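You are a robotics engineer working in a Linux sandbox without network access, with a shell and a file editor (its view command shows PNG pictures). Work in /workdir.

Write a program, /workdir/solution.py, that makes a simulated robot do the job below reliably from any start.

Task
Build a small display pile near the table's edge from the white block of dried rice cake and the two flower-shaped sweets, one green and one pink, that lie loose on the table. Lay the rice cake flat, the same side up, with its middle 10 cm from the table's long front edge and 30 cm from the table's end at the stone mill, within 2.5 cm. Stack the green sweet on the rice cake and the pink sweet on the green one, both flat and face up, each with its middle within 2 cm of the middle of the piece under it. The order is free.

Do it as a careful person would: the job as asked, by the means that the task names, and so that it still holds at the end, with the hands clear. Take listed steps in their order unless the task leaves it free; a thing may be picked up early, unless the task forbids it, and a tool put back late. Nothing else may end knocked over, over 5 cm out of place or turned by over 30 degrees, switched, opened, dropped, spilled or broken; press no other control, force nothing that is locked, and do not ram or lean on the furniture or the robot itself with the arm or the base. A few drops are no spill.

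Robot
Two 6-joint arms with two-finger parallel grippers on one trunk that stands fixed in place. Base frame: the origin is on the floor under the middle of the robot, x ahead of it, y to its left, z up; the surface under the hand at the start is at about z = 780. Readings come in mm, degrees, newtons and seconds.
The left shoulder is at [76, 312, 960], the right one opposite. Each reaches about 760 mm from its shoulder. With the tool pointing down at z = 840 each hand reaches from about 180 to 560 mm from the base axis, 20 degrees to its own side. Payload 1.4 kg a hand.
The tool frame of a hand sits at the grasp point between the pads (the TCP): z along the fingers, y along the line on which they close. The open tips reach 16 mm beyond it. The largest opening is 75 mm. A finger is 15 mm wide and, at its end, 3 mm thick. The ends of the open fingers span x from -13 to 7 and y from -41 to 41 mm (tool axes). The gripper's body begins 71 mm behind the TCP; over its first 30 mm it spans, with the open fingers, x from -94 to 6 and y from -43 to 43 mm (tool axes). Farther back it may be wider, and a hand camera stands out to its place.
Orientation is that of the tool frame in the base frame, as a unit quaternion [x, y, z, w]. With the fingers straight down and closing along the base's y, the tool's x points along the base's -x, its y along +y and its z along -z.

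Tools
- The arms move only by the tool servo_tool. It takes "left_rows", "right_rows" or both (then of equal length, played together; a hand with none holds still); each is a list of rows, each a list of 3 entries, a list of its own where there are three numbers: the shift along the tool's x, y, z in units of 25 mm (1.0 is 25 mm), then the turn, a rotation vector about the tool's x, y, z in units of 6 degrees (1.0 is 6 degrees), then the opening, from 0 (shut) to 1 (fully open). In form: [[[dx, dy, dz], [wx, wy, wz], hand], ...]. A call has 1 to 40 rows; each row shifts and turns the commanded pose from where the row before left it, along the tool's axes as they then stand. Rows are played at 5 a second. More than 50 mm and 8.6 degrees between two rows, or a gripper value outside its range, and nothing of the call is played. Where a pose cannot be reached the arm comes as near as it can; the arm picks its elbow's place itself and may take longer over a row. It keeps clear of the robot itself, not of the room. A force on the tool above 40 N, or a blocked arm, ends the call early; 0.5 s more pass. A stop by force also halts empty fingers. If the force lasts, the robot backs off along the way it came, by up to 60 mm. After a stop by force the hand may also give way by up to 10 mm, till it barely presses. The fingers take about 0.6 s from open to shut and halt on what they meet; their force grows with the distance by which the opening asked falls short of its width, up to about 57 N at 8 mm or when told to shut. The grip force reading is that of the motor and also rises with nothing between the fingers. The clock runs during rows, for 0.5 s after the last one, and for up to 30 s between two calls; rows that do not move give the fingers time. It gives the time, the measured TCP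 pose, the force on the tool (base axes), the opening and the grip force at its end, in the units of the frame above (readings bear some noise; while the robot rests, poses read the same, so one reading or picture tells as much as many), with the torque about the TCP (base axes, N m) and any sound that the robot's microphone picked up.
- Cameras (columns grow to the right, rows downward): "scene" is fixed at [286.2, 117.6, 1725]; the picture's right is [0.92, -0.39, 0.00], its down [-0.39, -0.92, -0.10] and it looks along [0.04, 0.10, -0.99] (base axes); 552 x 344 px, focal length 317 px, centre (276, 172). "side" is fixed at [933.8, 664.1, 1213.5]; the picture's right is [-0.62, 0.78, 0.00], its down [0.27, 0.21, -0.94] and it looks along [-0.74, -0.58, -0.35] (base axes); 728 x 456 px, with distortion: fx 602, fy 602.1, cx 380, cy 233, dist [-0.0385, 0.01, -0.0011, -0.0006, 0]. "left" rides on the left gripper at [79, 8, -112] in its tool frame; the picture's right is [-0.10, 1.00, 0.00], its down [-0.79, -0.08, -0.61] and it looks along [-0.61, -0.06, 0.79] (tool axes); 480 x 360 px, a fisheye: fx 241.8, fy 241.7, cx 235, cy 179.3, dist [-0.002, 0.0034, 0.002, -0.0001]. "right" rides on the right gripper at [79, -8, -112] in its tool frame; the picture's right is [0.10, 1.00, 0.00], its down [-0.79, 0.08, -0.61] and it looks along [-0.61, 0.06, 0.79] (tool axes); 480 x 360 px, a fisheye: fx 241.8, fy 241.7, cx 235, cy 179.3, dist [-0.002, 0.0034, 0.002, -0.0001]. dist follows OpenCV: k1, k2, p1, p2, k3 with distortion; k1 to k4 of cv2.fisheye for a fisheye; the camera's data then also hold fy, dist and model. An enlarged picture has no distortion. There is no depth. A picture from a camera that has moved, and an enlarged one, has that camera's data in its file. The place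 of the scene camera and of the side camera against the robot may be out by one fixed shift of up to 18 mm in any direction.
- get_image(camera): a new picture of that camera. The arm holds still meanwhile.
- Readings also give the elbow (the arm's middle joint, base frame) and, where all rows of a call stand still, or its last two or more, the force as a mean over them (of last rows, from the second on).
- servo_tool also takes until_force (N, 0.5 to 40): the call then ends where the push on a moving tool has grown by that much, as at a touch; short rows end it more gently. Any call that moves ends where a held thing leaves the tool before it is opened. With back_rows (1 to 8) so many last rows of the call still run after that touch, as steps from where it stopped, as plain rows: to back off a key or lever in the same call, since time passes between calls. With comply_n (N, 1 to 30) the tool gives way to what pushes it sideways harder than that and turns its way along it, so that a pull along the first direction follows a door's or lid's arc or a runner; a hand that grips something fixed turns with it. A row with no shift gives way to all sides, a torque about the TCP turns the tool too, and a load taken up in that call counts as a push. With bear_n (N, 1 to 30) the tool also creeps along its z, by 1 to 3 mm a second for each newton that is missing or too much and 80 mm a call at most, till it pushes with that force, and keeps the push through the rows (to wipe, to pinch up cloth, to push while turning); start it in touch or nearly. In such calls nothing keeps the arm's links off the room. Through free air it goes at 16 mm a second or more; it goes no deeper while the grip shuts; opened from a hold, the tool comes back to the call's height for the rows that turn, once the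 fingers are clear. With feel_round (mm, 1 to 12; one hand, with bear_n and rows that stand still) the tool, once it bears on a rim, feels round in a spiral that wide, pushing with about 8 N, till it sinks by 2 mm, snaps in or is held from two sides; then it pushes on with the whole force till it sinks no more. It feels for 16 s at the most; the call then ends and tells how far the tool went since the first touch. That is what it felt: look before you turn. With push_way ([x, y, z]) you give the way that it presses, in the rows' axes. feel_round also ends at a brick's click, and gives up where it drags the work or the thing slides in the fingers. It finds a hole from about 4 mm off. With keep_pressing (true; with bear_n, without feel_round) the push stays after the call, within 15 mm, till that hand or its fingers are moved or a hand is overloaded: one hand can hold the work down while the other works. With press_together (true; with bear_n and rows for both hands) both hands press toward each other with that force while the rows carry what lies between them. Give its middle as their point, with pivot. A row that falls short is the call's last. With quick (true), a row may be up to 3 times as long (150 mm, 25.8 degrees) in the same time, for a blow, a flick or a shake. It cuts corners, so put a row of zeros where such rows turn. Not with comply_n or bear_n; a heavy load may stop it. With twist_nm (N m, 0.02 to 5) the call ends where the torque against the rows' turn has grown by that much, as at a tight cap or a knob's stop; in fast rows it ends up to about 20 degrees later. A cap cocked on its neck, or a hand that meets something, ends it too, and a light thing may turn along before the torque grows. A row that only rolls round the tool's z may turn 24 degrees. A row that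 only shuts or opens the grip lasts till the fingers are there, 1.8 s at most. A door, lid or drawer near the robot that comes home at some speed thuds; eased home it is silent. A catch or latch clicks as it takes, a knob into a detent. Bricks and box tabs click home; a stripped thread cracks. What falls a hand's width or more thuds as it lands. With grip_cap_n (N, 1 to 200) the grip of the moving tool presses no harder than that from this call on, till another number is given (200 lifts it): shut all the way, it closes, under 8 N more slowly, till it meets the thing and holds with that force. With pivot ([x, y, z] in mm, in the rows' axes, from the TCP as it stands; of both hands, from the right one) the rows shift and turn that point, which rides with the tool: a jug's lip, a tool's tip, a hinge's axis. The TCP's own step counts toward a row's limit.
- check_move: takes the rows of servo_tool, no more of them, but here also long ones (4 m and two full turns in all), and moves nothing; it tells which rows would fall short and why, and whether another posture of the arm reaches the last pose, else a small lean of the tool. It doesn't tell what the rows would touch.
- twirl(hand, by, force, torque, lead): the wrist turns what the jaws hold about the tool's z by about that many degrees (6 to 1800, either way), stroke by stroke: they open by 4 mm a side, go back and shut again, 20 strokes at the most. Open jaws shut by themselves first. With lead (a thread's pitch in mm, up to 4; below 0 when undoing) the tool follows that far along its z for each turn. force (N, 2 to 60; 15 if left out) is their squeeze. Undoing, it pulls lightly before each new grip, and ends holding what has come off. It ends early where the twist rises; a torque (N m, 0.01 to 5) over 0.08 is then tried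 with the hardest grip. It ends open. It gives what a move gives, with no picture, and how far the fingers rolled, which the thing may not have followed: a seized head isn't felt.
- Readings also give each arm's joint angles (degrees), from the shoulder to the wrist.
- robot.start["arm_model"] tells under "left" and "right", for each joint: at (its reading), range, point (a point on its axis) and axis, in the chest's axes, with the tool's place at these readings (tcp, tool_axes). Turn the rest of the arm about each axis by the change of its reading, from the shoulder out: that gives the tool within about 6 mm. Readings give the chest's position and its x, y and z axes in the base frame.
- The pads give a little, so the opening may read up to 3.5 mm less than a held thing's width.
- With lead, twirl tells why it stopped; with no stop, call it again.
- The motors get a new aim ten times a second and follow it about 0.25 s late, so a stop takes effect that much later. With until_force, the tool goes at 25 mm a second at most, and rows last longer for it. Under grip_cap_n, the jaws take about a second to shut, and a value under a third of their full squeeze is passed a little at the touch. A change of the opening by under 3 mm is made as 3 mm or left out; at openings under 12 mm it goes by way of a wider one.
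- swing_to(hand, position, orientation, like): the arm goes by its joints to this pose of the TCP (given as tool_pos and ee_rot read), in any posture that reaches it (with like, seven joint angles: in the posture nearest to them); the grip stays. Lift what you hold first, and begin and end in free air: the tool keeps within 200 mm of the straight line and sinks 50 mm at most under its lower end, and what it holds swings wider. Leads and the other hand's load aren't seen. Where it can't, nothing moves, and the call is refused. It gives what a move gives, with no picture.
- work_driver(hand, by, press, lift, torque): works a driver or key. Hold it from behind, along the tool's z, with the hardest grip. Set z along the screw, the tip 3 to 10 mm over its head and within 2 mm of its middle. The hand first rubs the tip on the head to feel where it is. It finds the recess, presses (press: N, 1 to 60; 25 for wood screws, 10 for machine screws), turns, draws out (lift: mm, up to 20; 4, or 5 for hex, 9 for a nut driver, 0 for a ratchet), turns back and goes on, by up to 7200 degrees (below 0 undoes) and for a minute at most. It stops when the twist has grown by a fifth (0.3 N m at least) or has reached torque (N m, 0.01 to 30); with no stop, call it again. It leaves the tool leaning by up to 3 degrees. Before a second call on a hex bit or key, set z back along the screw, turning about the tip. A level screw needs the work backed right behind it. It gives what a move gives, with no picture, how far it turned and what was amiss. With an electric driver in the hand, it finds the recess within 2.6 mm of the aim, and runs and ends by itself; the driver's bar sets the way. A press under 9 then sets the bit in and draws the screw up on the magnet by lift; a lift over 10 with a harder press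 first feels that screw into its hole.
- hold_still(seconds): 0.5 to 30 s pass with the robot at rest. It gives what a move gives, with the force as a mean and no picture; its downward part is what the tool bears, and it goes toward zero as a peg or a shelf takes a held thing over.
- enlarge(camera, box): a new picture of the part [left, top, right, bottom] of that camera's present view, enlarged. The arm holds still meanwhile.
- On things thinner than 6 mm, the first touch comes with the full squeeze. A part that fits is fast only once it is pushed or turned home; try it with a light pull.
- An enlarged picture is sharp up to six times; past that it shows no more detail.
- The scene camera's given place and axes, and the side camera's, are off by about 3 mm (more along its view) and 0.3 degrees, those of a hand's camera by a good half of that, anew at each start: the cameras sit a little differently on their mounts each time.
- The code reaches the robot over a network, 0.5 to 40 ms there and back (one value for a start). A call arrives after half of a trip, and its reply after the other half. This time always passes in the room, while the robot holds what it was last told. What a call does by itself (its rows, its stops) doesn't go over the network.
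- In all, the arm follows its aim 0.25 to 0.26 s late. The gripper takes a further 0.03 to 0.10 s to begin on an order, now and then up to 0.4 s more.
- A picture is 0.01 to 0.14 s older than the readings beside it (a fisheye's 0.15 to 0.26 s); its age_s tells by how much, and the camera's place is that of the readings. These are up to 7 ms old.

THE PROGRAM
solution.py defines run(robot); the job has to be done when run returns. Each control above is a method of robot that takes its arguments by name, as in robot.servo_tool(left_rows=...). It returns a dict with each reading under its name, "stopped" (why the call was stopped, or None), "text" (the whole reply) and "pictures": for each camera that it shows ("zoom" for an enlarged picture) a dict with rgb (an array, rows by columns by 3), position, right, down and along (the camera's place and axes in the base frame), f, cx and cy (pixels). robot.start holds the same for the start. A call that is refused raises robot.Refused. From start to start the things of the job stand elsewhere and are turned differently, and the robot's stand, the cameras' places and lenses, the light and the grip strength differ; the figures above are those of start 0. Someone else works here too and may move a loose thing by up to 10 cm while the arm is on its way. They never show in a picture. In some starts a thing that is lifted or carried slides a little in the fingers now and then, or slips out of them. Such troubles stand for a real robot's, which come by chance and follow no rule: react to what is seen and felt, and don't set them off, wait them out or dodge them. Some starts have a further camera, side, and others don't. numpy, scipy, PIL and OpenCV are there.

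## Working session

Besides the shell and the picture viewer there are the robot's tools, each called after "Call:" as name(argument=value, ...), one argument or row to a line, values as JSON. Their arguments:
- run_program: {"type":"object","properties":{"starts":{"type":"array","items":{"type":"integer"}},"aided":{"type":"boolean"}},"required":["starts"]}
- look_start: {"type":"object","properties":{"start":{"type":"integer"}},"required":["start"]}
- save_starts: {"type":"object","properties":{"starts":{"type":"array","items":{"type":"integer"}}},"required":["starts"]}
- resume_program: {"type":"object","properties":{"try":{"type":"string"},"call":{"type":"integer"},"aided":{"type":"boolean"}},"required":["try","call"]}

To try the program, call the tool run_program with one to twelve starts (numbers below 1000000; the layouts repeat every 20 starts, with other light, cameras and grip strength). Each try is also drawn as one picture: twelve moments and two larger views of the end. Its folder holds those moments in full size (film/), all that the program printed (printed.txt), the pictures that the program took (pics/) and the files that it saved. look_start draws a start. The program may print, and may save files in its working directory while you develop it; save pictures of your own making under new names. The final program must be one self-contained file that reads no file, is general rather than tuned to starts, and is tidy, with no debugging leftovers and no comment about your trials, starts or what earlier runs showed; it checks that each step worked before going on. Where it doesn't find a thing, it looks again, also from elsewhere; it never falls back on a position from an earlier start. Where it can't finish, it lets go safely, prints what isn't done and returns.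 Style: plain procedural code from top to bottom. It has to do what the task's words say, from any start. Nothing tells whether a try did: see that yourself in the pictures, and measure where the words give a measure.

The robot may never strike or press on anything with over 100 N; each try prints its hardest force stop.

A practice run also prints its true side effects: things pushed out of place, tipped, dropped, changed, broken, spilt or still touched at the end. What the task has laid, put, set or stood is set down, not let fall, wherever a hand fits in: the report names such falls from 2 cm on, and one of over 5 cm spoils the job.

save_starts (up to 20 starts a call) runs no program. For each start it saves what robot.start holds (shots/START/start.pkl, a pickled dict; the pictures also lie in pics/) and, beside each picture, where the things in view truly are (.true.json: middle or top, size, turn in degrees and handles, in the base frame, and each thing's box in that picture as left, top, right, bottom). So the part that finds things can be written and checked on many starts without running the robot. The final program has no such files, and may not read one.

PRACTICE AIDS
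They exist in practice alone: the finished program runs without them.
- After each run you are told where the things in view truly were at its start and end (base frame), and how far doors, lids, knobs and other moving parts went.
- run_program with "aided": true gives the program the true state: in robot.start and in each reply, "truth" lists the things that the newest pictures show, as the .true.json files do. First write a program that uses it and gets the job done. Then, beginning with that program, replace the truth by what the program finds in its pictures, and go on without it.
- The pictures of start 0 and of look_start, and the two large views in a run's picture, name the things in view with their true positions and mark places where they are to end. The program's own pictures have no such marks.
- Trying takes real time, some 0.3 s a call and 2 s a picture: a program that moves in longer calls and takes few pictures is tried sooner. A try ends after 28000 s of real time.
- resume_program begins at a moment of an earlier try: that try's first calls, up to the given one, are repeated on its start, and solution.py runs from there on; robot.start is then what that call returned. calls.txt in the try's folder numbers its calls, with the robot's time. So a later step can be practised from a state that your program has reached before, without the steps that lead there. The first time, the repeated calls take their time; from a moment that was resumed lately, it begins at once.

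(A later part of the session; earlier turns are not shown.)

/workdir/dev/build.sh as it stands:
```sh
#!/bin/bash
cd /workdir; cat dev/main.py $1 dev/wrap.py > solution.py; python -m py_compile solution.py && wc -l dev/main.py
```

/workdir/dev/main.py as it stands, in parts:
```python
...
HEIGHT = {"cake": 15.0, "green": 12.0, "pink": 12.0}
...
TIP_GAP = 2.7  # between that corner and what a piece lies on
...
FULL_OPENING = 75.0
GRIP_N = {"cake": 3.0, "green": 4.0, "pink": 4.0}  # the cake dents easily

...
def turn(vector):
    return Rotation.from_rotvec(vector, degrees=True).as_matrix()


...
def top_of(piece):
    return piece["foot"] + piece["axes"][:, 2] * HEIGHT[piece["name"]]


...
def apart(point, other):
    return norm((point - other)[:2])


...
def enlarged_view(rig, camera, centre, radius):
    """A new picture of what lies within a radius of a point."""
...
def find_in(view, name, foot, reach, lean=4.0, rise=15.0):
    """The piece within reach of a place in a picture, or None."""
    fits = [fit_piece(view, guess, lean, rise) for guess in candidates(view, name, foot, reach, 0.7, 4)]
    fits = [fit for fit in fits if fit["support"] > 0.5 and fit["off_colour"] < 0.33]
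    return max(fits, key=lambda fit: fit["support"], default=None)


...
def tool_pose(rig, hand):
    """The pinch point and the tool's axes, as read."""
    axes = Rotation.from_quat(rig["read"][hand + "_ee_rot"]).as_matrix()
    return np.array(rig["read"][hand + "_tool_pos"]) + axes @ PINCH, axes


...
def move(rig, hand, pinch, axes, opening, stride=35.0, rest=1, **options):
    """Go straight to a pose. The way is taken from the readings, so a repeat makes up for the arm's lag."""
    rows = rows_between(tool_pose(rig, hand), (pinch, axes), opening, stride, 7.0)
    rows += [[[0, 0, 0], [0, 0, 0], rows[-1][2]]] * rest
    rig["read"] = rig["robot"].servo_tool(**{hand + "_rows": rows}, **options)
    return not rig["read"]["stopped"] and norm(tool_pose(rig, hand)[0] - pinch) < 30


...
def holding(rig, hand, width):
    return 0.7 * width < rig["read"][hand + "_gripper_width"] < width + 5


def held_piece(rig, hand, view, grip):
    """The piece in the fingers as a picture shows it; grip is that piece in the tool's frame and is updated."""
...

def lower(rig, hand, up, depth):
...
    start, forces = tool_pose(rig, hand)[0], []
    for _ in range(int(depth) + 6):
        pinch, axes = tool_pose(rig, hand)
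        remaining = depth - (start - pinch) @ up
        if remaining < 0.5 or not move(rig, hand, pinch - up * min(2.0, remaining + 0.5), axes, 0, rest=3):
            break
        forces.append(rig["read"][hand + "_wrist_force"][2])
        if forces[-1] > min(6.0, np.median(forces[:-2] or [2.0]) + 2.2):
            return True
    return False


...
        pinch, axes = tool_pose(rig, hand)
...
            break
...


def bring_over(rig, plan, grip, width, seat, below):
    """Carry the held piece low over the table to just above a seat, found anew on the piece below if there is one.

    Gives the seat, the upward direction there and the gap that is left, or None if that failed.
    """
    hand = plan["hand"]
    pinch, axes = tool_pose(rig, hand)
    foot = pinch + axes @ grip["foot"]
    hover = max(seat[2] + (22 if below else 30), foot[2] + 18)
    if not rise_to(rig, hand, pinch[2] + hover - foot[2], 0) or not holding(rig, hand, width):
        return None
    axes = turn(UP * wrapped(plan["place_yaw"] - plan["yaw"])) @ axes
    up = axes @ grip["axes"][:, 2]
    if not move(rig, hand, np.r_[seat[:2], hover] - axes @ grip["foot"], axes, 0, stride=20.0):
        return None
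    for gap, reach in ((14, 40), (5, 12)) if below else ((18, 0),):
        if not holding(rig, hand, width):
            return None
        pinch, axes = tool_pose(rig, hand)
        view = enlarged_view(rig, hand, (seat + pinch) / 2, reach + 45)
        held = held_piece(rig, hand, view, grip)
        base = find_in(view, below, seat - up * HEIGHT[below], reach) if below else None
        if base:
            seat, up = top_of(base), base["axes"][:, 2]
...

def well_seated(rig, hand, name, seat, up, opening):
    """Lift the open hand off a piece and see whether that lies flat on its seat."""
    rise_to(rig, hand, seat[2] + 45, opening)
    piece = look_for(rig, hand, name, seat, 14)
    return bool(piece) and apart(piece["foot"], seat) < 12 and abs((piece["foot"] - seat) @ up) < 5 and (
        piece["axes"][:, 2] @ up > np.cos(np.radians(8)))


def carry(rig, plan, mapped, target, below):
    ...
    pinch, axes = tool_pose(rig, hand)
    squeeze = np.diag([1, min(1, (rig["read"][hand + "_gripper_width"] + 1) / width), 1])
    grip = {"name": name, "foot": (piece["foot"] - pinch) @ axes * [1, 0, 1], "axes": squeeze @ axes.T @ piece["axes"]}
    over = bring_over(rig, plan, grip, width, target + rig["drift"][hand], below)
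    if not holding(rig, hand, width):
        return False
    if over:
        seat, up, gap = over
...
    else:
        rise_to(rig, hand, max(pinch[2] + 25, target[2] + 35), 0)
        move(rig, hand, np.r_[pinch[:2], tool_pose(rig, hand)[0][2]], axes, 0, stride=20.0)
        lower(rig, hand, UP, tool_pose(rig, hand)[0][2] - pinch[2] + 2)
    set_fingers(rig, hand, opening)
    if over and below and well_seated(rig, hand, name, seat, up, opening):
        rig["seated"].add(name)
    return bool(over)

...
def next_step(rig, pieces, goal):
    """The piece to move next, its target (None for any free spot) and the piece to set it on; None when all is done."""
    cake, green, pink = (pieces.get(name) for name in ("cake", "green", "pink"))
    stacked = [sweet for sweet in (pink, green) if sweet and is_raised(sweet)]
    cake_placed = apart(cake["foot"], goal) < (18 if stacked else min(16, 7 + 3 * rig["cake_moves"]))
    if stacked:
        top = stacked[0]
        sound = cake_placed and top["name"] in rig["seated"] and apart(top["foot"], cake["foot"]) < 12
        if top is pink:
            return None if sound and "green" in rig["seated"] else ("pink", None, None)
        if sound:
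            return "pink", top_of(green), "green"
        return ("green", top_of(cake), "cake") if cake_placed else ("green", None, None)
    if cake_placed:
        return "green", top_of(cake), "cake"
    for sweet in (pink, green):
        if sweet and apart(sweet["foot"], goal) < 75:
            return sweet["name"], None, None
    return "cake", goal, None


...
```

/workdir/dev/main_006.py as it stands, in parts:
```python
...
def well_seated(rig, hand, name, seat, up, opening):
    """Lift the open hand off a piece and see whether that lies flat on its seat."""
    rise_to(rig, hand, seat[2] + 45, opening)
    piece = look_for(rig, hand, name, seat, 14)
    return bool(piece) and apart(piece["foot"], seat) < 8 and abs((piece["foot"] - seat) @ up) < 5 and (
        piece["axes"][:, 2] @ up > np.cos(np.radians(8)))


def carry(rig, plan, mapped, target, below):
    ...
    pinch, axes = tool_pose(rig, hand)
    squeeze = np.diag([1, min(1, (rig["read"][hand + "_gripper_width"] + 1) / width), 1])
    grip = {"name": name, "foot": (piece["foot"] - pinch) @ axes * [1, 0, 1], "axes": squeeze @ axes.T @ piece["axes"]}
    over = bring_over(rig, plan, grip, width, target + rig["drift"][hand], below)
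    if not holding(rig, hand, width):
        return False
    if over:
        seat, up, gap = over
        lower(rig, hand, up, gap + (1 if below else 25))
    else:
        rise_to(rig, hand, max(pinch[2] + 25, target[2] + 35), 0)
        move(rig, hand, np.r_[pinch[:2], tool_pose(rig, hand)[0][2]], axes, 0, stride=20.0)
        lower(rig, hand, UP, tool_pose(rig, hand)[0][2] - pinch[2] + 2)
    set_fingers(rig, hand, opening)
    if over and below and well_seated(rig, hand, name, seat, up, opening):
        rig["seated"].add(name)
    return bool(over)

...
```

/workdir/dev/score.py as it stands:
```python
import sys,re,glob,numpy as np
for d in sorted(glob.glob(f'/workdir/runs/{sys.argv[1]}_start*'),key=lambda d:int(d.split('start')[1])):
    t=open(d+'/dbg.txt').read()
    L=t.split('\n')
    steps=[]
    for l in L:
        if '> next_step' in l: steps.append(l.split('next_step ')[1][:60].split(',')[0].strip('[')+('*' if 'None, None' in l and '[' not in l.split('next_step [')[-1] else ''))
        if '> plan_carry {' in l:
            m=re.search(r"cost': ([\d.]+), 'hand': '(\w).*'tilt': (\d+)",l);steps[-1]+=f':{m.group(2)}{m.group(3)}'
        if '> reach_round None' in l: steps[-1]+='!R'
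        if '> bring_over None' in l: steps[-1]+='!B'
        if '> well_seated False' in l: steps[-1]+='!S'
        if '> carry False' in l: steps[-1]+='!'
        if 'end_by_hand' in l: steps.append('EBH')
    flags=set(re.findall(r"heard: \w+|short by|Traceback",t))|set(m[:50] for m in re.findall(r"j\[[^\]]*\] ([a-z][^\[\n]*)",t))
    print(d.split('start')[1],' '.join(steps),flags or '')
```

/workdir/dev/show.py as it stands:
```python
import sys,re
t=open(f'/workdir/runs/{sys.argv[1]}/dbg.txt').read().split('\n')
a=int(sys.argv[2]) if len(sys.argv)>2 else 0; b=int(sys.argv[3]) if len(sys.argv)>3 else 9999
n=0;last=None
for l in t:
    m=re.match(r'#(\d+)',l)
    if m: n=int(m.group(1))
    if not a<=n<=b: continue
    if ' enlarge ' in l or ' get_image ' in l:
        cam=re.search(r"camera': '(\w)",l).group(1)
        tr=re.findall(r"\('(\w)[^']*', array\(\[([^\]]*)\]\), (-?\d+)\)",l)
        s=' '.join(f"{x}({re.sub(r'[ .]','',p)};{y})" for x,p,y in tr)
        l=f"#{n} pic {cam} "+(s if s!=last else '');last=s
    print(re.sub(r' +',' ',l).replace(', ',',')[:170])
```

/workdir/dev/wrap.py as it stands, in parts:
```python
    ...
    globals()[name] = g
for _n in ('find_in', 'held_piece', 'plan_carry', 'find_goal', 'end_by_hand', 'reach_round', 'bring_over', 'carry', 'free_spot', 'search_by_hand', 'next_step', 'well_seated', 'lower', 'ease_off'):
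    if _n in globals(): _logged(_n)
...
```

View /workdir/start0/pics/000_scene.png

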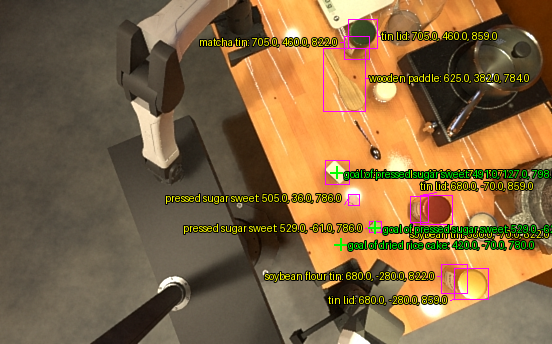

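```bash
cd /workdir; cp dev/main.py dev/main_006.py; python - <<'E'
import re
p='dev/main.py'; s=open(p).read()
old=s[s.index('def lower('):s.index('def bring_over(')]
new='''def lower(rig, hand, up, depth):
    """Go down in small steps by a depth, or till the held piece bears lightly on something. Tells if it does."""
    start, forces = tool_pose(rig, hand)[0], []
    for _ in range(int(depth) + 6):
        pinch, axes = tool_pose(rig, hand)
        remaining = depth - (start - pinch) @ up
        if remaining < 0.5 or not move(rig, hand, pinch - up * min(2.0, remaining + 0.5), axes, 0, rest=3):
            break
        forces.append(rig["read"][hand + "_wrist_force"][2])
        if forces[-1] > min(6.0, np.median(forces[:-2] or [2.0]) + 2.2):
            return True
    return False


def ease_off(rig, hand, up):
    """Lift the hand by a hair, so that its fingertips don't drag what is under them as they open."""
    start = tool_pose(rig, hand)[0]
    for _ in range(5):
        pinch, axes = tool_pose(rig, hand)
        if (pinch - start) @ up > 1.2:
            break
        move(rig, hand, pinch + up * 2.5, axes, 0, rest=2)


'''
s=s.replace(old,new)
s=s.replace('''        lower(rig, hand, up, gap + (1 if below else 25))
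''','''        if lower(rig, hand, up, gap - RELEASE_GAP if below else gap + 25) and below:
            ease_off(rig, hand, up)
''')
s=s.replace('''FULL_OPENING = 75.0
''','''RELEASE_GAP = 3.5  # between a sweet and its seat, which keeps the fingertips off the piece below
FULL_OPENING = 75.0
''')
s=s.replace('apart(piece["foot"], seat) < 8 and','apart(piece["foot"], seat) < 12 and')
open(p,'w').write(s)
p='dev/wrap.py'; s=open(p).read()
s=s.replace("'next_step', 'well_seated')","'next_step', 'well_seated', 'lower', 'ease_off')")
open(p,'w').write(s)
E
dev/build.sh
```

```text
770 dev/main.py
```

Call:
run_program(
  starts=[10,12,9,11,17,4,6,7],
  aided=true,
)

```text
start 10: the program ran to its end; ended at 159 s after 144 calls; force stops 0; side effects: none; picture: runs/007_start10/film.png
truly, at the start (base frame, mm): dried rice cake middle [260.0, 99.0, 787.0], turned -34.0 degrees; table front strip top [360.0, 330.0, 780.0], turned -90.0 degrees; pressed sugar sweet middle [375.0, -5.0, 786.0], turned 86.0 degrees; pressed sugar sweet middle [248.0, 20.0, 786.0], turned 172.0 degrees; teaspoon middle [515.0, 130.0, 787.0], turned -84.0 degrees; tin lid middle [580.0, -120.0, 859.0], turned -98.0 degrees; wooden paddle middle [525.0, 332.0, 784.0], turned -86.0 degrees; kitchen timer dial middle [610.0, 240.0, 828.0], turned to 0.0 degrees (shut 0.0, open 355.0); tin lid middle [580.0, -330.0, 859.0], turned -98.0 degrees; soybean tin middle [580.0, -120.0, 822.0], turned -98.0 degrees; kitchen timer middle [610.0, 240.0, 797.0], turned -90.0 degrees; soybean flour tin middle [580.0, -330.0, 822.0], turned -98.0 degrees; tin lid middle [605.0, 410.0, 859.0], turned -98.0 degrees; induction plate heat dial middle [689.0, 90.0, 817.0], turned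 to 210.0 degrees (shut 210.0, open 0.0); matcha tin middle [605.0, 410.0, 822.0], turned -98.0 degrees; small dish middle [708.0, -230.0, 792.0], turned -90.0 degrees
truly, at the end (base frame, mm): dried rice cake middle [326.0, -111.0, 787.0], turned -58.0 degrees; table front strip top [360.0, 330.0, 780.0], turned -90.0 degrees; pressed sugar sweet middle [326.0, -109.0, 801.0], turned 51.0 degrees; pressed sugar sweet middle [325.0, -108.0, 814.0], turned 163.0 degrees; kitchen scale tare button middle [582.0, 510.0, 799.0], slid to -0.0 (shut 0.0, open 2.0); tin lid middle [605.0, 410.0, 859.0], turned -98.0 degrees; tin lid middle [580.0, -330.0, 859.0], turned -98.0 degrees; wooden paddle middle [525.0, 332.0, 784.0], turned -86.0 degrees; matcha tin middle [605.0, 410.0, 822.0], turned -98.0 degrees; soybean flour tin middle [580.0, -330.0, 822.0], turned -98.0 degrees; kitchen scale middle [665.0, 570.0, 789.0], turned -87.0 degrees
truly, parts that move: kitchen timer dial turns from 0 (shut) to 355 (open) degrees: 0 at the start, 0 to 0 on the way, 0 at the end; induction plate heat dial turns from 210 (shut) to 0 (open) degrees: 210 at the start, 210 to 210 on the way, 210 at the end; kitchen scale tare button slides from 0 (shut) to 2 (open) mm: -0 at the start, -0 to -0 on the way, -0 at the end
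226 lines; The pile is built.

start 12: the program ran to its end; ended at 217 s after 179 calls; force stops 0; side effects: none; picture: runs/007_start12/film.png
truly, at the start (base frame, mm): dried rice cake middle [419.0, 202.0, 787.0], turned -102.0 degrees; table front strip top [410.0, 330.0, 780.0], turned -90.0 degrees; pressed sugar sweet middle [533.0, 2.0, 786.0], turned 68.0 degrees; pressed sugar sweet middle [386.0, 6.0, 786.0], turned -39.0 degrees; teaspoon middle [565.0, 130.0, 787.0], turned -84.0 degrees; wooden paddle middle [575.0, 332.0, 784.0], turned -86.0 degrees; tin lid middle [630.0, -120.0, 859.0], turned -98.0 degrees; soybean tin middle [630.0, -120.0, 822.0], turned -98.0 degrees; kitchen timer dial middle [660.0, 240.0, 828.0], turned to 0.0 degrees (shut 0.0, open 355.0); tin lid middle [630.0, -330.0, 859.0], turned -98.0 degrees; kitchen timer middle [660.0, 240.0, 797.0], turned -90.0 degrees; soybean flour tin middle [630.0, -330.0, 822.0], turned -98.0 degrees; tin lid middle [655.0, 410.0, 859.0], turned -98.0 degrees; matcha tin middle [655.0, 410.0, 822.0], turned -98.0 degrees; induction plate heat dial middle [739.0, 90.0, 817.0], turned to 210.0 degrees (shut 210.0, open 0.0); kitchen scale tare button middle [632.0, 510.0, 799.0], slid to -0.0 (shut 0.0, open 2.0)
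truly, at the end (base frame, mm): dried rice cake middle [373.0, -122.0, 787.0], turned -54.0 degrees; table front strip top [410.0, 330.0, 780.0], turned -90.0 degrees; pressed sugar sweet middle [378.0, -120.0, 801.0], turned 51.0 degrees; pressed sugar sweet middle [377.0, -125.0, 814.0], turned -56.0 degrees; kitchen scale tare button middle [632.0, 510.0, 799.0], slid to -0.0 (shut 0.0, open 2.0); wooden paddle middle [575.0, 332.0, 784.0], turned -86.0 degrees; tin lid middle [630.0, -330.0, 859.0], turned -98.0 degrees; soybean flour tin middle [630.0, -330.0, 822.0], turned -98.0 degrees
truly, parts that move: kitchen timer dial turns from 0 (shut) to 355 (open) degrees: 0 at the start, 0 to 0 on the way, 0 at the end; induction plate heat dial turns from 210 (shut) to 0 (open) degrees: 210 at the start, 210 to 210 on the way, 210 at the end; kitchen scale tare button slides from 0 (shut) to 2 (open) mm: -0 at the start, -0 to -0 on the way, -0 at the end
271 lines; The pile is built.

start 9: the program ran to its end; ended at 143 s after 132 calls; force stops 0; side effects: none; picture: runs/007_start9/film.png
truly, at the start (base frame, mm): dried rice cake middle [391.0, 187.0, 787.0], turned 42.0 degrees; table front strip top [460.0, 330.0, 780.0], turned -90.0 degrees; pressed sugar sweet middle [550.0, 99.0, 786.0], turned -121.0 degrees; pressed sugar sweet middle [366.0, 88.0, 786.0], turned 117.0 degrees; teaspoon middle [615.0, 130.0, 787.0], turned -84.0 degrees; tin lid middle [680.0, -120.0, 859.0], turned -98.0 degrees; wooden paddle middle [625.0, 332.0, 784.0], turned -86.0 degrees
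truly, at the end (base frame, mm): dried rice cake middle [419.0, -111.0, 787.0], turned -48.0 degrees; table front strip top [460.0, 330.0, 780.0], turned -90.0 degrees; pressed sugar sweet middle [416.0, -111.0, 801.0], turned -155.0 degrees; pressed sugar sweet middle [416.0, -110.0, 814.0], turned 87.0 degrees
truly, parts that move: kitchen timer dial turns from 0 (shut) to 355 (open) degrees: 0 at the start, 0 to 0 on the way, 0 at the end; induction plate heat dial turns from 210 (shut) to 0 (open) degrees: 210 at the start, 210 to 210 on the way, 210 at the end
206 lines; The pile is built.

start 11: the program ran to its end; ended at 146 s after 135 calls; force stops 0; side effects: none; picture: runs/007_start11/film.png
truly, at the start (base frame, mm): dried rice cake middle [325.0, 133.0, 787.0], turned 91.0 degrees; table front strip top [360.0, 380.0, 780.0], turned -90.0 degrees; pressed sugar sweet middle [375.0, 51.0, 786.0], turned -82.0 degrees; pressed sugar sweet middle [248.0, 38.0, 786.0], turned 133.0 degrees; teaspoon middle [515.0, 180.0, 787.0], turned -84.0 degrees; tin lid middle [580.0, -70.0, 859.0], turned -98.0 degrees; wooden paddle middle [525.0, 382.0, 784.0], turned -86.0 degrees; kitchen timer dial middle [610.0, 290.0, 828.0], turned to 0.0 degrees (shut 0.0, open 355.0); soybean tin middle [580.0, -70.0, 822.0], turned -98.0 degrees; kitchen timer middle [610.0, 290.0, 797.0], turned -90.0 degrees; tin lid middle [580.0, -280.0, 859.0], turned -98.0 degrees; soybean flour tin middle [580.0, -280.0, 822.0], turned -98.0 degrees; induction plate heat dial middle [689.0, 140.0, 817.0], turned to 210.0 degrees (shut 210.0, open 0.0); tin lid middle [605.0, 460.0, 859.0], turned -98.0 degrees; matcha tin middle [605.0, 460.0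, 822.0], turned -98.0 degrees; small dish middle [708.0, -180.0, 792.0], turned -90.0 degrees
truly, at the end (base frame, mm): dried rice cake middle [323.0, -68.0, 787.0], turned 19.0 degrees; table front strip top [360.0, 380.0, 780.0], turned -90.0 degrees; pressed sugar sweet middle [325.0, -67.0, 801.0], turned -124.0 degrees; pressed sugar sweet middle [323.0, -65.0, 814.0], turned 134.0 degrees; tin lid middle [605.0, 460.0, 859.0], turned -98.0 degrees; kitchen scale tare button middle [582.0, 561.0, 799.0], slid to -0.0 (shut 0.0, open 2.0); wooden paddle middle [525.0, 382.0, 784.0], turned -86.0 degrees; matcha tin middle [605.0, 460.0, 822.0], turned -98.0 degrees; tin lid middle [580.0, -280.0, 859.0], turned -98.0 degrees; soybean flour tin middle [580.0, -280.0, 822.0], turned -98.0 degrees; kitchen timer dial middle [610.0, 290.0, 828.0], turned to 0.0 degrees (shut 0.0, open 355.0)
truly, parts that move: kitchen timer dial turns from 0 (shut) to 355 (open) degrees: 0 at the start, 0 to 0 on the way, 0 at the end; induction plate heat dial turns from 210 (shut) to 0 (open) degrees: 210 at the start, 210 to 210 on the way, 210 at the end; kitchen scale tare button slides from 0 (shut) to 2 (open) mm: -0 at the start, -0 to -0 on the way, -0 at the end
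208 lines; The pile is built.

start 17: the program ran to its end; ended at 145 s after 128 calls; force stops 0; side effects: none; picture: runs/007_start17/film.png
truly, at the start (base frame, mm): dried rice cake middle [257.0, 144.0, 787.0], turned -81.0 degrees; table front strip top [360.0, 280.0, 780.0], turned -90.0 degrees; pressed sugar sweet middle [419.0, -1.0, 786.0], turned 132.0 degrees; pressed sugar sweet middle [277.0, 58.0, 786.0], turned -104.0 degrees; teaspoon middle [515.0, 80.0, 787.0], turned -84.0 degrees; wooden paddle middle [525.0, 282.0, 784.0], turned -86.0 degrees; kitchen timer dial middle [610.0, 190.0, 828.0], turned to 0.0 degrees (shut 0.0, open 355.0); tin lid middle [580.0, -170.0, 859.0], turned -98.0 degrees; kitchen timer middle [610.0, 190.0, 797.0], turned -90.0 degrees; soybean tin middle [580.0, -170.0, 822.0], turned -98.0 degrees; tin lid middle [605.0, 360.0, 859.0], turned -98.0 degrees; matcha tin middle [605.0, 360.0, 822.0], turned -98.0 degrees; induction plate heat dial middle [689.0, 40.0, 817.0], turned to 210.0 degrees (shut 210.0, open 0.0); tin lid middle [580.0, -380.0, 859.0], turned -98.0 degrees; soybean flour tin middle [580.0, -380.0, 822.0], turned -98.0 degrees; kitchen scale tare button middle [582.0, 460.0, 799.0], slid to -0.0 (shut 0.0, open 2.0)
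truly, at the end (base frame, mm): dried rice cake middle [313.0, -171.0, 787.0], turned -62.0 degrees; table front strip top [360.0, 280.0, 780.0], turned -90.0 degrees; pressed sugar sweet middle [306.0, -163.0, 801.0], turned 118.0 degrees; pressed sugar sweet middle [309.0, -165.0, 814.0], turned -165.0 degrees; tin lid middle [580.0, -380.0, 859.0], turned -98.0 degrees; kitchen scale tare button middle [582.0, 460.0, 799.0], slid to -0.0 (shut 0.0, open 2.0); soybean flour tin middle [580.0, -380.0, 822.0], turned -98.0 degrees; tin lid middle [605.0, 360.0, 859.0], turned -98.0 degrees; matcha tin middle [605.0, 360.0, 822.0], turned -98.0 degrees; wooden paddle middle [525.0, 282.0, 784.0], turned -86.0 degrees; kitchen scale middle [665.0, 520.0, 789.0], turned -87.0 degrees
truly, parts that move: kitchen timer dial turns from 0 (shut) to 355 (open) degrees: 0 at the start, 0 to 0 on the way, 0 at the end; induction plate heat dial turns from 210 (shut) to 0 (open) degrees: 210 at the start, 210 to 210 on the way, 210 at the end; kitchen scale tare button slides from 0 (shut) to 2 (open) mm: -0 at the start, -0 to -0 on the way, -0 at the end
207 lines; The pile is built.

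start 4: the program ran to its end; ended at 151 s after 129 calls; force stops 0; side effects: none; picture: runs/007_start4/film.png
truly, at the start (base frame, mm): dried rice cake middle [360.0, 138.0, 787.0], turned 80.0 degrees; table front strip top [410.0, 280.0, 780.0], turned -90.0 degrees; pressed sugar sweet middle [502.0, -26.0, 786.0], turned 49.0 degrees; pressed sugar sweet middle [386.0, -37.0, 786.0], turned -138.0 degrees; tin lid middle [630.0, -170.0, 859.0], turned -98.0 degrees; soybean tin middle [630.0, -170.0, 822.0], turned -98.0 degrees; teaspoon middle [565.0, 80.0, 787.0], turned -84.0 degrees; tin lid middle [630.0, -380.0, 859.0], turned -98.0 degrees; soybean flour tin middle [630.0, -380.0, 822.0], turned -98.0 degrees; wooden paddle middle [575.0, 282.0, 784.0], turned -86.0 degrees; small dish middle [758.0, -280.0, 792.0], turned -90.0 degrees; induction plate heat dial middle [739.0, 40.0, 817.0], turned to 210.0 degrees (shut 210.0, open 0.0); kitchen timer dial middle [660.0, 190.0, 828.0], turned to 0.0 degrees (shut 0.0, open 355.0)
truly, at the end (base frame, mm): dried rice cake middle [365.0, -170.0, 787.0], turned 13.0 degrees; table front strip top [410.0, 280.0, 780.0], turned -90.0 degrees; pressed sugar sweet middle [368.0, -169.0, 801.0], turned 48.0 degrees; pressed sugar sweet middle [368.0, -172.0, 814.0], turned -169.0 degrees; tin lid middle [630.0, -380.0, 859.0], turned -98.0 degrees; kitchen scale tare button middle [632.0, 460.0, 799.0], slid to -0.0 (shut 0.0, open 2.0); soybean flour tin middle [630.0, -380.0, 822.0], turned -98.0 degrees; wooden paddle middle [575.0, 282.0, 784.0], turned -86.0 degrees
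truly, parts that move: induction plate heat dial turns from 210 (shut) to 0 (open) degrees: 210 at the start, 210 to 210 on the way, 210 at the end; kitchen timer dial turns from 0 (shut) to 355 (open) degrees: 0 at the start, 0 to 0 on the way, 0 at the end; kitchen scale tare button slides from 0 (shut) to 2 (open) mm: -0 at the start, -0 to -0 on the way, -0 at the end
198 lines; The pile is built.

start 6: the program ran to its end; ended at 196 s after 166 calls; force stops 0; side effects: none; picture: runs/007_start6/film.png
truly, at the start (base frame, mm): dried rice cake middle [369.0, 133.0, 787.0], turned 164.0 degrees; table front strip top [360.0, 330.0, 780.0], turned -90.0 degrees; pressed sugar sweet middle [440.0, 2.0, 786.0], turned -162.0 degrees; pressed sugar sweet middle [320.0, -49.0, 786.0], turned -178.0 degrees; teaspoon middle [515.0, 130.0, 787.0], turned -84.0 degrees; tin lid middle [580.0, -120.0, 859.0], turned -98.0 degrees; soybean tin middle [580.0, -120.0, 822.0], turned -98.0 degrees; wooden paddle middle [525.0, 332.0, 784.0], turned -86.0 degrees; kitchen timer dial middle [610.0, 240.0, 828.0], turned to 0.0 degrees (shut 0.0, open 355.0); kitchen timer middle [610.0, 240.0, 797.0], turned -90.0 degrees; tin lid middle [580.0, -330.0, 859.0], turned -98.0 degrees; soybean flour tin middle [580.0, -330.0, 822.0], turned -98.0 degrees; induction plate heat dial middle [689.0, 90.0, 817.0], turned to 210.0 degrees (shut 210.0, open 0.0); tin lid middle [605.0, 410.0, 859.0], turned -98.0 degrees; matcha tin middle [605.0, 410.0, 822.0], turned -98.0 degrees; small dish middle [708.0, -230.0, 792.0], turned -90.0 degrees
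truly, at the end (base frame, mm): dried rice cake middle [326.0, -118.0, 787.0], turned 122.0 degrees; table front strip top [360.0, 330.0, 780.0], turned -90.0 degrees; pressed sugar sweet middle [321.0, -115.0, 801.0], turned 159.0 degrees; pressed sugar sweet middle [321.0, -117.0, 814.0], turned 161.0 degrees; kitchen scale tare button middle [582.0, 511.0, 799.0], slid to -0.0 (shut 0.0, open 2.0); tin lid middle [605.0, 410.0, 859.0], turned -98.0 degrees; tin lid middle [580.0, -330.0, 859.0], turned -98.0 degrees; wooden paddle middle [525.0, 332.0, 784.0], turned -86.0 degrees; matcha tin middle [605.0, 410.0, 822.0], turned -98.0 degrees; soybean flour tin middle [580.0, -330.0, 822.0], turned -98.0 degrees; kitchen scale middle [665.0, 570.0, 789.0], turned -87.0 degrees
truly, parts that move: kitchen timer dial turns from 0 (shut) to 355 (open) degrees: 0 at the start, 0 to 0 on the way, 0 at the end; induction plate heat dial turns from 210 (shut) to 0 (open) degrees: 210 at the start, 210 to 210 on the way, 210 at the end; kitchen scale tare button slides from 0 (shut) to 2 (open) mm: -0 at the start, -0 to -0 on the way, -0 at the end
249 lines; The pile is built.

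start 7: the program ran to its end; ended at 217 s after 191 calls; force stops 0; side effects: none; picture: runs/007_start7/film.png
truly, at the start (base frame, mm): dried rice cake middle [422.0, 169.0, 787.0], turned -13.0 degrees; table front strip top [410.0, 330.0, 780.0], turned -90.0 degrees; pressed sugar sweet middle [483.0, -12.0, 786.0], turned 142.0 degrees; pressed sugar sweet middle [460.0, 49.0, 786.0], turned -28.0 degrees; tin lid middle [630.0, -120.0, 859.0], turned -98.0 degrees; soybean tin middle [630.0, -120.0, 822.0], turned -98.0 degrees; teaspoon middle [565.0, 130.0, 787.0], turned -84.0 degrees; wooden paddle middle [575.0, 332.0, 784.0], turned -86.0 degrees; tin lid middle [655.0, 410.0, 859.0], turned -98.0 degrees; kitchen scale tare button middle [632.0, 510.0, 799.0], slid to -0.0 (shut 0.0, open 2.0); matcha tin middle [655.0, 410.0, 822.0], turned -98.0 degrees
truly, at the end (base frame, mm): dried rice cake middle [370.0, -116.0, 787.0], turned -54.0 degrees; table front strip top [410.0, 330.0, 780.0], turned -90.0 degrees; pressed sugar sweet middle [375.0, -119.0, 801.0], turned 129.0 degrees; pressed sugar sweet middle [381.0, -121.0, 814.0], turned -94.0 degrees; kitchen scale tare button middle [632.0, 510.0, 799.0], slid to -0.0 (shut 0.0, open 2.0); tin lid middle [630.0, -330.0, 859.0], turned -98.0 degrees; tin lid middle [655.0, 410.0, 859.0], turned -98.0 degrees; wooden paddle middle [575.0, 332.0, 784.0], turned -86.0 degrees; soybean flour tin middle [630.0, -330.0, 822.0], turned -98.0 degrees; matcha tin middle [655.0, 410.0, 822.0], turned -98.0 degrees
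truly, parts that move: kitchen scale tare button slides from 0 (shut) to 2 (open) mm: -0 at the start, -0 to -0 on the way, -0 at the end; kitchen timer dial turns from 0 (shut) to 355 (open) degrees: 0 at the start, 0 to 0 on the way, 0 at the end; induction plate heat dial turns from 210 (shut) to 0 (open) degrees: 210 at the start, 210 to 210 on the way, 210 at the end
289 lines; The pile is built.
```

```bash
cd /workdir; python dev/score.py 007; grep -h "> lower\|> ease_off" runs/007_start*/dbg.txt | sort | uniq -c; python dev/show.py 007_start17 72 100
```

```text
4 cake:r22 green:r22!R! green:r15 pink:r15 None 
6 pink*:r15 cake:l15!R! cake:l22 green:l15 pink:r15 None 
7 cake:l22 green:r22 pink:r22 pink*:r15 pink:r15 None 
9 EBH cake:l22 green:l22 pink:r15 None 
10 EBH cake:l15 green:r15!R! green:l15 pink:r15 None 
11 EBH cake:r22 green:r15 pink:l15 None 
12 cake:l22 cake:l22 green:r30!S green:r15 pink:r15 None 
17 EBH cake:r15!R! cake:l22 green:l22 pink:r15 None 
     18   > lower False
     11   > lower True
#72 check_move {'left_rows': [[[5.482760863712096,-8.101671460905067,1.6852566436372658],[1.3523412433603577,-1.4038084952398437,6.979342111080981],1.0],[[-0.950185474885
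 > plan_carry {'cost': 2.2,'hand': 'left','tilt': 22.0,'yaw': -47.7,'place_yaw': -62.4}
#73 t81.6 l rows14 [368.6 44.7 925.4] F[-5.5,4.3,-2.4] w52.8 g0.0 j[39,19,0,95,45,89,0] 
#74 t82.7 l rows3 [390.3 25.5 874. ] F[0.5,0.1,2.3] w52.8 g0.0 j[40,27,0,96,35,87,-8] 
#75 pic l d(313,-171,787;-62) p(419,-1,786;132) p(277,58,786;-104)
 > find_in green [418.6 1.2 775.8] up[2.2 2.2] yaw61 s0.90 c0.09
#76 t84.5 l rows5 [407.7 14.5 833.1] F[-4.1,1.8,0.8] w52.8 g0.1 j[38,36,0,92,32,84,-8] 
#77 pic l 
 > find_in green [421.2 2.8 777.1] up[2.4 2.4] yaw62 s0.80 c0.09
#78 t86.0 l rows4 [419.1 7.4 815.2] F[-4.3,2.9,1.1] w52.8 g0.0 j[38,40,0,90,29,84,-7] 
#79 pic l 
 > find_in green [422.2 3.3 778.4] up[2.7 1.9] yaw62 s0.79 c0.08
#80 t87.6 l rows5 [421. 5.4 798.5] F[-3.0,2.1,1.2] w52.8 g0.1 j[38,42,0,90,27,84,-7] 
#81 pic l 
 > find_in green [423.3 3.2 778.3] up[2.6 2. ] yaw62 s0.74 c0.10
 > reach_round green [423.3 3.2 778.3] up[2.6 2. ] yaw62 s0.74 c0.10
#82 t90.9 l rows6 [421.6 4.7 798.6] F[-3.9,2.6,0.1] w31.4 g3.8 j[38,42,0,89,27,84,-6] 
#83 t92.0 l rows3 [420. 6.6 820.3] F[0.9,0.2,-2.7] w31.4 g4.0 j[38,40,0,87,32,84,-6] 
#84 t93.0 l rows2 [420.8 5.7 834. ] F[-0.5,0.8,-1.8] w31.4 g4.1 j[38,39,0,85,35,84,-6] 
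#85 t95.9 l rows12 [ 315.3 -166.7 845.1] F[-1.7,4.4,0.5] w31.4 g3.9 j[60,52,0,61,44,87,1] 
#86 pic l d(313,-171,787;-62) p(314,-174,831;117) p(277,58,786;-104)
 > held_piece green [ 318.4 -170.7 823.4] up[2.5 2.3] yaw47 s0.77 c0.19
 > find_in cake [ 312.8 -162.7 782.6] up[2.8 0.5] yaw119 s0.77 c0.04
#87 t97.4 l rows3 [ 312.9 -162.6 838.5] F[0.7,0.0,0.9] w31.4 g3.8 j[60,52,0,62,44,87,1] 
#88 pic l d(313,-171,787;-62) p(311,-169,824;118) p(277,58,786;-104)
 > held_piece green [ 315.2 -164.8 817.1] up[2.3 1.2] yaw47 s0.79 c0.15
 > find_in cake [ 313.6 -164.4 783.9] up[1.5 5.9] yaw118 s0.72 c0.05
#89 t98.8 l rows3 [ 309. -155.6 814.1] F[0.1,-1.2,0.3] w31.7 g4.6 j[60,49,0,74,32,86,1] 
 > bring_over [[ 314. -162.8 798.8],[0. 0.1 1. ],-5.475537322117661]
 > lower False
#90 t100.8 l rows6 [ 308.8 -155.2 813.8] F[2.5,-4.7,-0.1] w52.5 g0.0 j[60,49,0,74,32,86,1] 
#91 t101.9 l rows3 [ 307.4 -153.8 848.6] F[1.8,-5.8,-1.5] w52.5 g0.0 j[60,46,0,71,38,86,1] 
#92 t102.8 l rows2 [ 307.9 -152.2 852. ] F[-0.8,0.8,-1.3] w52.5 g0.2 j[60,46,0,70,39,86,1] 
#93 pic l d(313,-171,787;-62) p(306,-163,801;118) p(277,58,786;-104)
 > find_in green [ 309.4 -157. 796.2] up[2.7 0.7] yaw47 s0.79 c0.04
 > well_seated True
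 > carry True
#94 t104.3 l rows4 [ 291.4 -120.1 939.6] F[1.6,-2.1,-0.2] w52.5 g0.0 j[61,33,0,72,50,89,0] 
#95 t108.2 l rows17 [ 281.3 518.2 1003.9] F[-2.6,-3.0,-2.0] w74.6 g0.0 j[-45,18,0,78,83,89,-1] 
#96 pic s 
#97 pic s 
 > find_in cake [ 305. -169.1 780. ] up[-0. 0.1] yaw118 s0.68 c0.06
#98 pic s 
 > find_in pink [269. 61.6 780. ] up[ 0. -0.] yaw40 s0.96 c0.02
#99 pic s 
 > find_in green [ 300.4 -167.9 780. ] up[-0. 0.] yaw45 s0.76 c0.08
 > next_step [pink,[ 298.5 -162.5 807. ],green]
#100 check_move {'right_rows': [[[8.142367964263336,7.328016700379777,1.6335338209339192],[-1.103799201847118,-0.751293831169424,-8.705730259060287],1.0],[[-0.58235031115
 > plan_carry {'cost': 0.4,'hand': 'right','tilt': 15.0,'yaw': 76.3,'place_yaw': 15.0}
```

```bash
cd /workdir; python dev/show.py 007_start7 112 136; echo; python dev/show.py 007_start12 96 116
```

```text
#112 t125.3 r rows4 [ 371.6 -117. 832. ] F[-0.1,-0.8,1.8] w29.5 g6.8 j[31,18,0,119,21,94,13] 
#113 t126.7 r rows4 [ 371.5 -116.9 830.6] F[-1.3,-0.2,1.4] w29.5 g7.2 j[31,18,0,119,21,94,13] 
 > lower False
#114 t128.6 r rows6 [ 372.3 -116.9 830. ] F[0.3,1.0,1.7] w53.5 g0.0 j[31,18,0,119,20,94,13] 
#115 t129.7 r rows3 [ 370. -119. 852.6] F[-0.1,0.9,-1.4] w53.5 g0.0 j[31,16,0,117,27,94,12] 
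#116 t130.6 r rows2 [ 369.9 -118.5 860.2] F[0.2,-1.0,-1.2] w53.5 g0.1 j[31,15,0,115,29,94,12] 
#117 pic r d(370,-116,787;-54) p(376,-114,801;124) p(384,-118,814;-55)
 > find_in pink [ 386.4 -111.9 810. ] up[-2.9 -0.3] yaw17 s0.79 c0.08
 > well_seated True
 > carry True
#118 t132.1 r rows4 [ 341.5 -136.9 947.4] F[-0.7,1.0,-1.4] w53.5 g0.1 j[30,2,0,110,46,90,0] 
#119 t135.2 r rows13 [ 283.1 -516.6 1007.1] F[-2.1,3.6,-2.0] w75.0 g0.1 j[-44,18,0,77,84,89,0] 
#120 pic s 
#121 pic s 
 > find_in cake [ 357.3 -107.9 780. ] up[-0. 0.] yaw126 s0.71 c0.04
#122 pic s 
 > find_in pink [ 367.1 -114.5 780. ] up[-0. -0.] yaw17 s0.61 c0.02
 > next_step [pink,None,None]
 > free_spot [370.9 0. 780. ]
#123 check_move {'right_rows': [[[4.621256270299849,6.282013696495601,1.1559612124889214],[-0.785232083418908,-0.9765024914508751,-6.269572251396169],1.0],[[-0.0194333834
 > plan_carry {'cost': 0.6,'hand': 'right','tilt': 15.0,'yaw': 16.9,'place_yaw': 22.0}
#124 t140.1 r rows12 [ 337.3 -132.1 950.4] F[-3.3,-3.2,-0.3] w53.9 g0.1 j[31,8,0,102,56,89,0] 
#125 t141.2 r rows3 [ 351.1 -116.6 899.2] F[-0.4,-2.0,2.3] w53.9 g0.0 j[32,13,0,108,44,94,14] 
#126 pic r 
 > find_in pink [ 385.8 -111.7 810. ] up[-2. -0.6] yaw17 s0.92 c0.03
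#127 t142.9 r rows5 [ 371.2 -114.2 870.1] F[-1.8,0.0,0.5] w53.9 g0.0 j[31,18,0,108,37,94,14] 
#128 pic r 
 > find_in pink [ 386.9 -113.3 808.8] up[-2.1 -0.4] yaw17 s0.78 c0.10
#129 t144.3 r rows4 [ 383.2 -115.1 844.5] F[-0.3,0.3,1.7] w53.9 g0.0 j[30,22,0,109,32,94,13] 
#130 pic r 
 > find_in pink [ 386. -112.4 808.3] up[-1.7 -0.2] yaw17 s0.77 c0.11
#131 t146.0 r rows5 [ 383.5 -114.1 827.9] F[-0.9,0.2,2.1] w53.9 g0.2 j[30,25,0,110,29,94,13] 
#132 pic r 
 > find_in pink [ 385.5 -111.8 808.1] up[-1.5 -0.4] yaw17 s0.77 c0.10
 > reach_round pink [ 385.5 -111.8 808.1] up[-1.5 -0.4] yaw17 s0.77 c0.10
#133 t149.4 r rows6 [ 382.1 -114.6 825.4] F[-0.6,0.1,0.4] w31.5 g7.8 j[30,25,0,110,29,94,13] 
#134 t150.3 r rows2 [ 376.7 -117.7 834.1] F[0.5,0.9,-2.9] w31.5 g7.5 j[30,24,0,109,32,94,13] 
#135 t151.3 r rows2 [ 377.7 -117.4 844.9] F[-0.5,-0.3,-2.7] w31.5 g7.6 j[30,23,0,108,34,94,13] 
#136 t153.2 r rows7 [387.1 -2.6 854.7] F[-0.7,-2.3,0.7] w31.5 g8.0 j[43,36,0,86,42,96,20] 

#96 t125.2 r rows5 [530.3 1.3 804.3] F[-8.9,-4.5,0.1] w53.0 g0.1 j[32,54,0,70,25,90,2] 
#97 pic r d(373,-122,787;-54) p(533,2,786;68) p(386,6,786;-39)
 > find_in green [531.9 1.4 781.4] up[ 0.3 -1.3] yaw67 s0.71 c0.10
#98 t126.5 r rows3 [528.8 -0.2 803.6] F[-2.1,-1.8,0.7] w53.0 g0.1 j[32,54,0,70,26,90,2] 
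#99 pic r 
 > find_in green [532.3 1.3 783.9] up[-0.3 -1.1] yaw66 s0.73 c0.07
 > reach_round green [532.3 1.3 783.9] up[-0.3 -1.1] yaw66 s0.73 c0.07
#100 t129.8 r rows6 [527.7 -0.7 803. ] F[1.0,0.5,1.8] w31.7 g3.5 j[32,54,0,70,26,90,2] 
#101 t130.9 r rows3 [523.1 -4.7 822.2] F[5.5,3.9,-2.9] w31.7 g3.2 j[32,52,0,67,32,90,2] 
#102 t131.8 r rows2 [523.6 -4. 842.1] F[-1.2,-0.7,-3.0] w31.7 g3.5 j[32,51,0,65,35,90,2] 
#103 t134.5 r rows11 [ 369.1 -121.3 845.1] F[3.4,2.4,-1.2] w31.7 g3.3 j[32,10,0,129,11,97,14] 
#104 pic r d(373,-122,787;-54) p(375,-119,830;52) p(386,6,786;-39)
 > held_piece green [ 376.5 -118.4 825.2] up[-2.2 -1.8] yaw52 s0.78 c0.09
 > find_in cake [ 374.5 -118.8 779.6] up[-3.7 -1.2] yaw123 s0.85 c0.02
#105 t136.2 r rows4 [ 366.4 -121.6 834.6] F[1.7,0.3,1.4] w31.7 g3.5 j[32,10,0,133,5,99,15] 
#106 pic r d(373,-122,787;-54) p(374,-121,821;51) p(386,6,786;-39)
 > held_piece green [ 373. -119.6 815.4] up[-3.8 -2.1] yaw51 s0.76 c0.08
 > find_in cake [ 375.6 -116.4 777.5] up[-4.3 -0.9] yaw123 s0.71 c0.02
#107 t137.9 r rows4 [ 366.9 -118.8 816. ] F[-0.8,-1.7,1.8] w31.7 g3.5 j[33,14,0,133,1,100,15] 
 > bring_over [[ 374.5 -116.6 792.5],[-0.1 -0. 1. ],4.419441090905585]
#108 t139.2 r rows4 [ 367. -118.5 815.4] F[-1.3,-1.7,1.8] w31.7 g3.4 j[33,14,0,133,1,100,15] 
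 > lower False
#109 t141.3 r rows6 [ 368.8 -118. 815.3] F[0.3,-1.2,2.8] w52.6 g0.0 j[34,14,0,133,0,100,15] 
#110 t142.4 r rows3 [ 366.6 -119.4 837.5] F[0.6,0.2,-3.2] w52.6 g0.0 j[34,11,0,131,8,100,15] 
#111 t143.3 r rows2 [ 365.9 -120.5 845.9] F[0.4,-0.5,-2.8] w52.6 g0.0 j[33,9,0,130,10,100,15] 
#112 pic r d(373,-122,787;-54) p(377,-118,801;51) p(386,6,786;-39)
 > find_in green [ 374.1 -116.9 797.9] up[-0.3 -1.3] yaw51 s0.83 c0.09
 > well_seated False
 > carry True
#113 t144.4 r rows2 [ 366.6 -120. 854.8] F[0.5,-0.3,-2.4] w52.6 g0.0 j[33,8,0,129,12,100,15] 
#114 t145.7 r rows4 [ 319.2 -145.6 942.5] F[3.4,3.7,1.0] w52.6 g0.1 j[31,-13,0,128,33,90,1] 
#115 t148.8 r rows13 [ 280.1 -521.4 1002.6] F[-2.7,3.6,-3.0] w74.6 g0.0 j[-45,19,0,78,83,89,-1] 
#116 pic s 
```

```bash
cd /workdir; for s in 4 6 10 17; do echo "== $s"; python dev/show.py 007_start$s | grep -B7 "reach_round None" | cut -c1-130; done
```

```text
== 4
#51 t68.1 r rows14 [453.2 -53.6 924.7] F[-5.7,-3.6,-0.9] w52.6 g0.1 j[32,33,0,74,51,90,1] 
#52 t69.5 r rows4 [474.9 -50.8 871.3] F[-0.5,-0.4,1.9] w52.6 g0.0 j[30,40,0,76,43,83,-18] 
#53 pic r d(365,-170,787;13) p(458,-45,786;55) p(386,-37,786;-138)
 > find_in green [501. -20.5 784.2] up[ 0.2 -1. ] yaw47 s0.75 c0.12
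#54 t71.2 r rows5 [492.2 -35.5 842.5] F[-4.7,-3.4,1.0] w52.6 g0.0 j[30,47,0,69,42,83,-15] 
#55 pic r d(365,-170,787;13) p(444,-51,786;56) p(386,-37,786;-138)
 > find_in None
 > reach_round None
== 6
 > find_in cake [365.8 125.3 789.4] up[-0.1 2.4] yaw168 s0.76 c0.03
#51 t60.7 l rows4 [355.4 130.3 849.3] F[-2.5,2.1,0.9] w62.1 g0.0 j[29,17,0,115,33,93,17] 
#52 pic l d(406,90,788;160) p(440,2,786;-162) p(367,17,786;-179)
 > find_in cake [374.9 107.9 786.9] up[-1.4 2.5] yaw169 s0.60 c0.03
#53 t62.4 l rows5 [369.5 111.2 822.7] F[-3.6,1.9,0.6] w62.1 g0.1 j[31,23,0,114,27,93,19] 
#54 pic l d(422,73,787;155) p(440,2,786;-162) p(367,17,786;-179)
 > find_in None
 > reach_round None
== 10
#67 t73.4 r rows14 [343.7 -38.3 924.5] F[-6.2,-6.2,-1.5] w52.6 g0.0 j[42,21,0,91,52,90,1] 
#68 t74.6 r rows3 [366.7 -27.7 875.9] F[-1.5,0.4,1.7] w52.6 g0.0 j[42,29,0,92,44,88,-9] 
#69 pic r 
 > find_in green [370.7 8.7 782. ] up[-0.8 -5.5] yaw13 s0.90 c0.10
#70 t76.3 r rows5 [367.2 -7. 841.7] F[2.7,2.2,1.2] w52.6 g0.1 j[42,31,0,96,33,85,-6] 
#71 pic r d(326,-111,787;-58) p(380,75,786;75) p(248,20,786;172)
 > find_in None
 > reach_round None
== 17
#29 t24.1 r rows18 [231.8 110.8 933.9] F[-2.1,-5.9,-2.1] w62.1 g0.0 j[67,34,0,69,60,90,0] 
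#30 t25.9 r rows6 [251.9 120.8 869.6] F[-1.8,-4.9,-0.7] w62.1 g0.0 j[66,43,0,70,55,82,-32] 
#31 pic r 
 > find_in cake [255.1 140.9 789.6] up[ 1.5 -1.9] yaw98 s0.87 c0.04
#32 t27.4 r rows3 [259.4 133. 853.8] F[-0.7,-2.6,0.6] w62.1 g0.1 j[64,45,0,70,51,79,-33] 
#33 pic r d(321,107,788;-82) p(419,-1,786;132) p(277,58,786;-104)
 > find_in None
 > reach_round None
```

```bash
cd /workdir; python - <<'E'
p='dev/main.py'; s=open(p).read()
old=s[s.index('    for gap, reach in ((14, 40), (5, 12))'):s.index('def well_seated(')]
new='''    for look, gap in enumerate((14, 7, 7, 7) if below else (18,)):
        if not holding(rig, hand, width):
            return None
        reach = 40 if below and look == 0 else 12
        view = enlarged_view(rig, hand, (seat + tool_pose(rig, hand)[0]) / 2, reach + 45)
        held = held_piece(rig, hand, view, grip)
        base = find_in(view, below, seat - up * HEIGHT[below], reach) if below and look < 2 else None
        seat = top_of(base) if base else seat
        if look == 0:
            if below and not base:
                return None
            up = base["axes"][:, 2] if base else up
            axes = turn(np.degrees(np.cross(held["axes"][:, 2], up))) @ tool_pose(rig, hand)[1]
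        elif look > 1 and norm(np.cross(held["foot"] - seat, up)) < 4:
            break
        if not move(rig, hand, seat + up * gap - axes @ grip["foot"], axes, 0, stride=8.0):
            return None
    pinch, axes = tool_pose(rig, hand)
    return seat, up, (pinch + axes @ grip["foot"] - seat) @ up


'''
s=s.replace(old,new)
s=s.replace('abs((piece["foot"] - seat) @ up) < 5','abs((piece["foot"] - seat) @ up) < 7')
s=s.replace('''apart(top["foot"], cake["foot"]) < 12
''','''apart(top["foot"], cake["foot"]) < 12 + 5 * (top is pink)
''')
open(p,'w').write(s)
E
dev/build.sh; python dev/show.py 007_start7 104 112
```

```text
773 dev/main.py
#104 t117.2 r rows10 [ 368.8 -104.2 857.3] F[1.6,2.2,-0.7] w29.5 g7.1 j[33,17,0,114,28,94,14] 
#105 pic r d(370,-116,787;-54) p(376,-114,801;124) p(380,-104,841;-55)
 > held_piece pink [382.9 -97.8 835.2] up[ 1. -0.9] yaw17 s0.70 c0.22
 > find_in green [ 381.7 -110.5 794.8] up[-1.6 -0.6] yaw52 s0.77 c0.02
#106 t118.8 r rows4 [ 364.2 -117.2 842.1] F[3.1,2.1,0.3] w29.5 g6.9 j[32,15,0,121,21,96,13] 
#107 pic r d(370,-116,787;-54) p(376,-114,801;124) p(376,-117,826;-55)
 > held_piece pink [ 377.9 -111.6 821.8] up[-4.2 -0.9] yaw17 s0.73 c0.14
 > find_in None
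#108 t120.1 r rows3 [ 370.4 -118.7 837.6] F[-4.4,-1.5,0.2] w29.5 g7.8 j[31,17,0,119,22,94,13] 
 > bring_over [[ 381.4 -110.6 806.8],[-0. -0. 1.],10.135506950098454]
#109 t121.4 r rows4 [ 369.5 -118.5 835.3] F[-2.1,-0.8,1.2] w29.5 g7.0 j[31,18,0,119,22,94,13] 
#110 t122.7 r rows4 [ 369.7 -117.8 833.8] F[-1.9,-1.6,0.5] w29.5 g7.1 j[31,18,0,119,22,94,13] 
#111 t124.0 r rows4 [ 370.8 -117.6 832.9] F[-1.2,-1.1,-0.7] w29.5 g6.9 j[31,18,0,119,22,94,13] 
#112 t125.3 r rows4 [ 371.6 -117. 832. ] F[-0.1,-0.8,1.8] w29.5 g6.8 j[31,18,0,119,21,94,13] 
```

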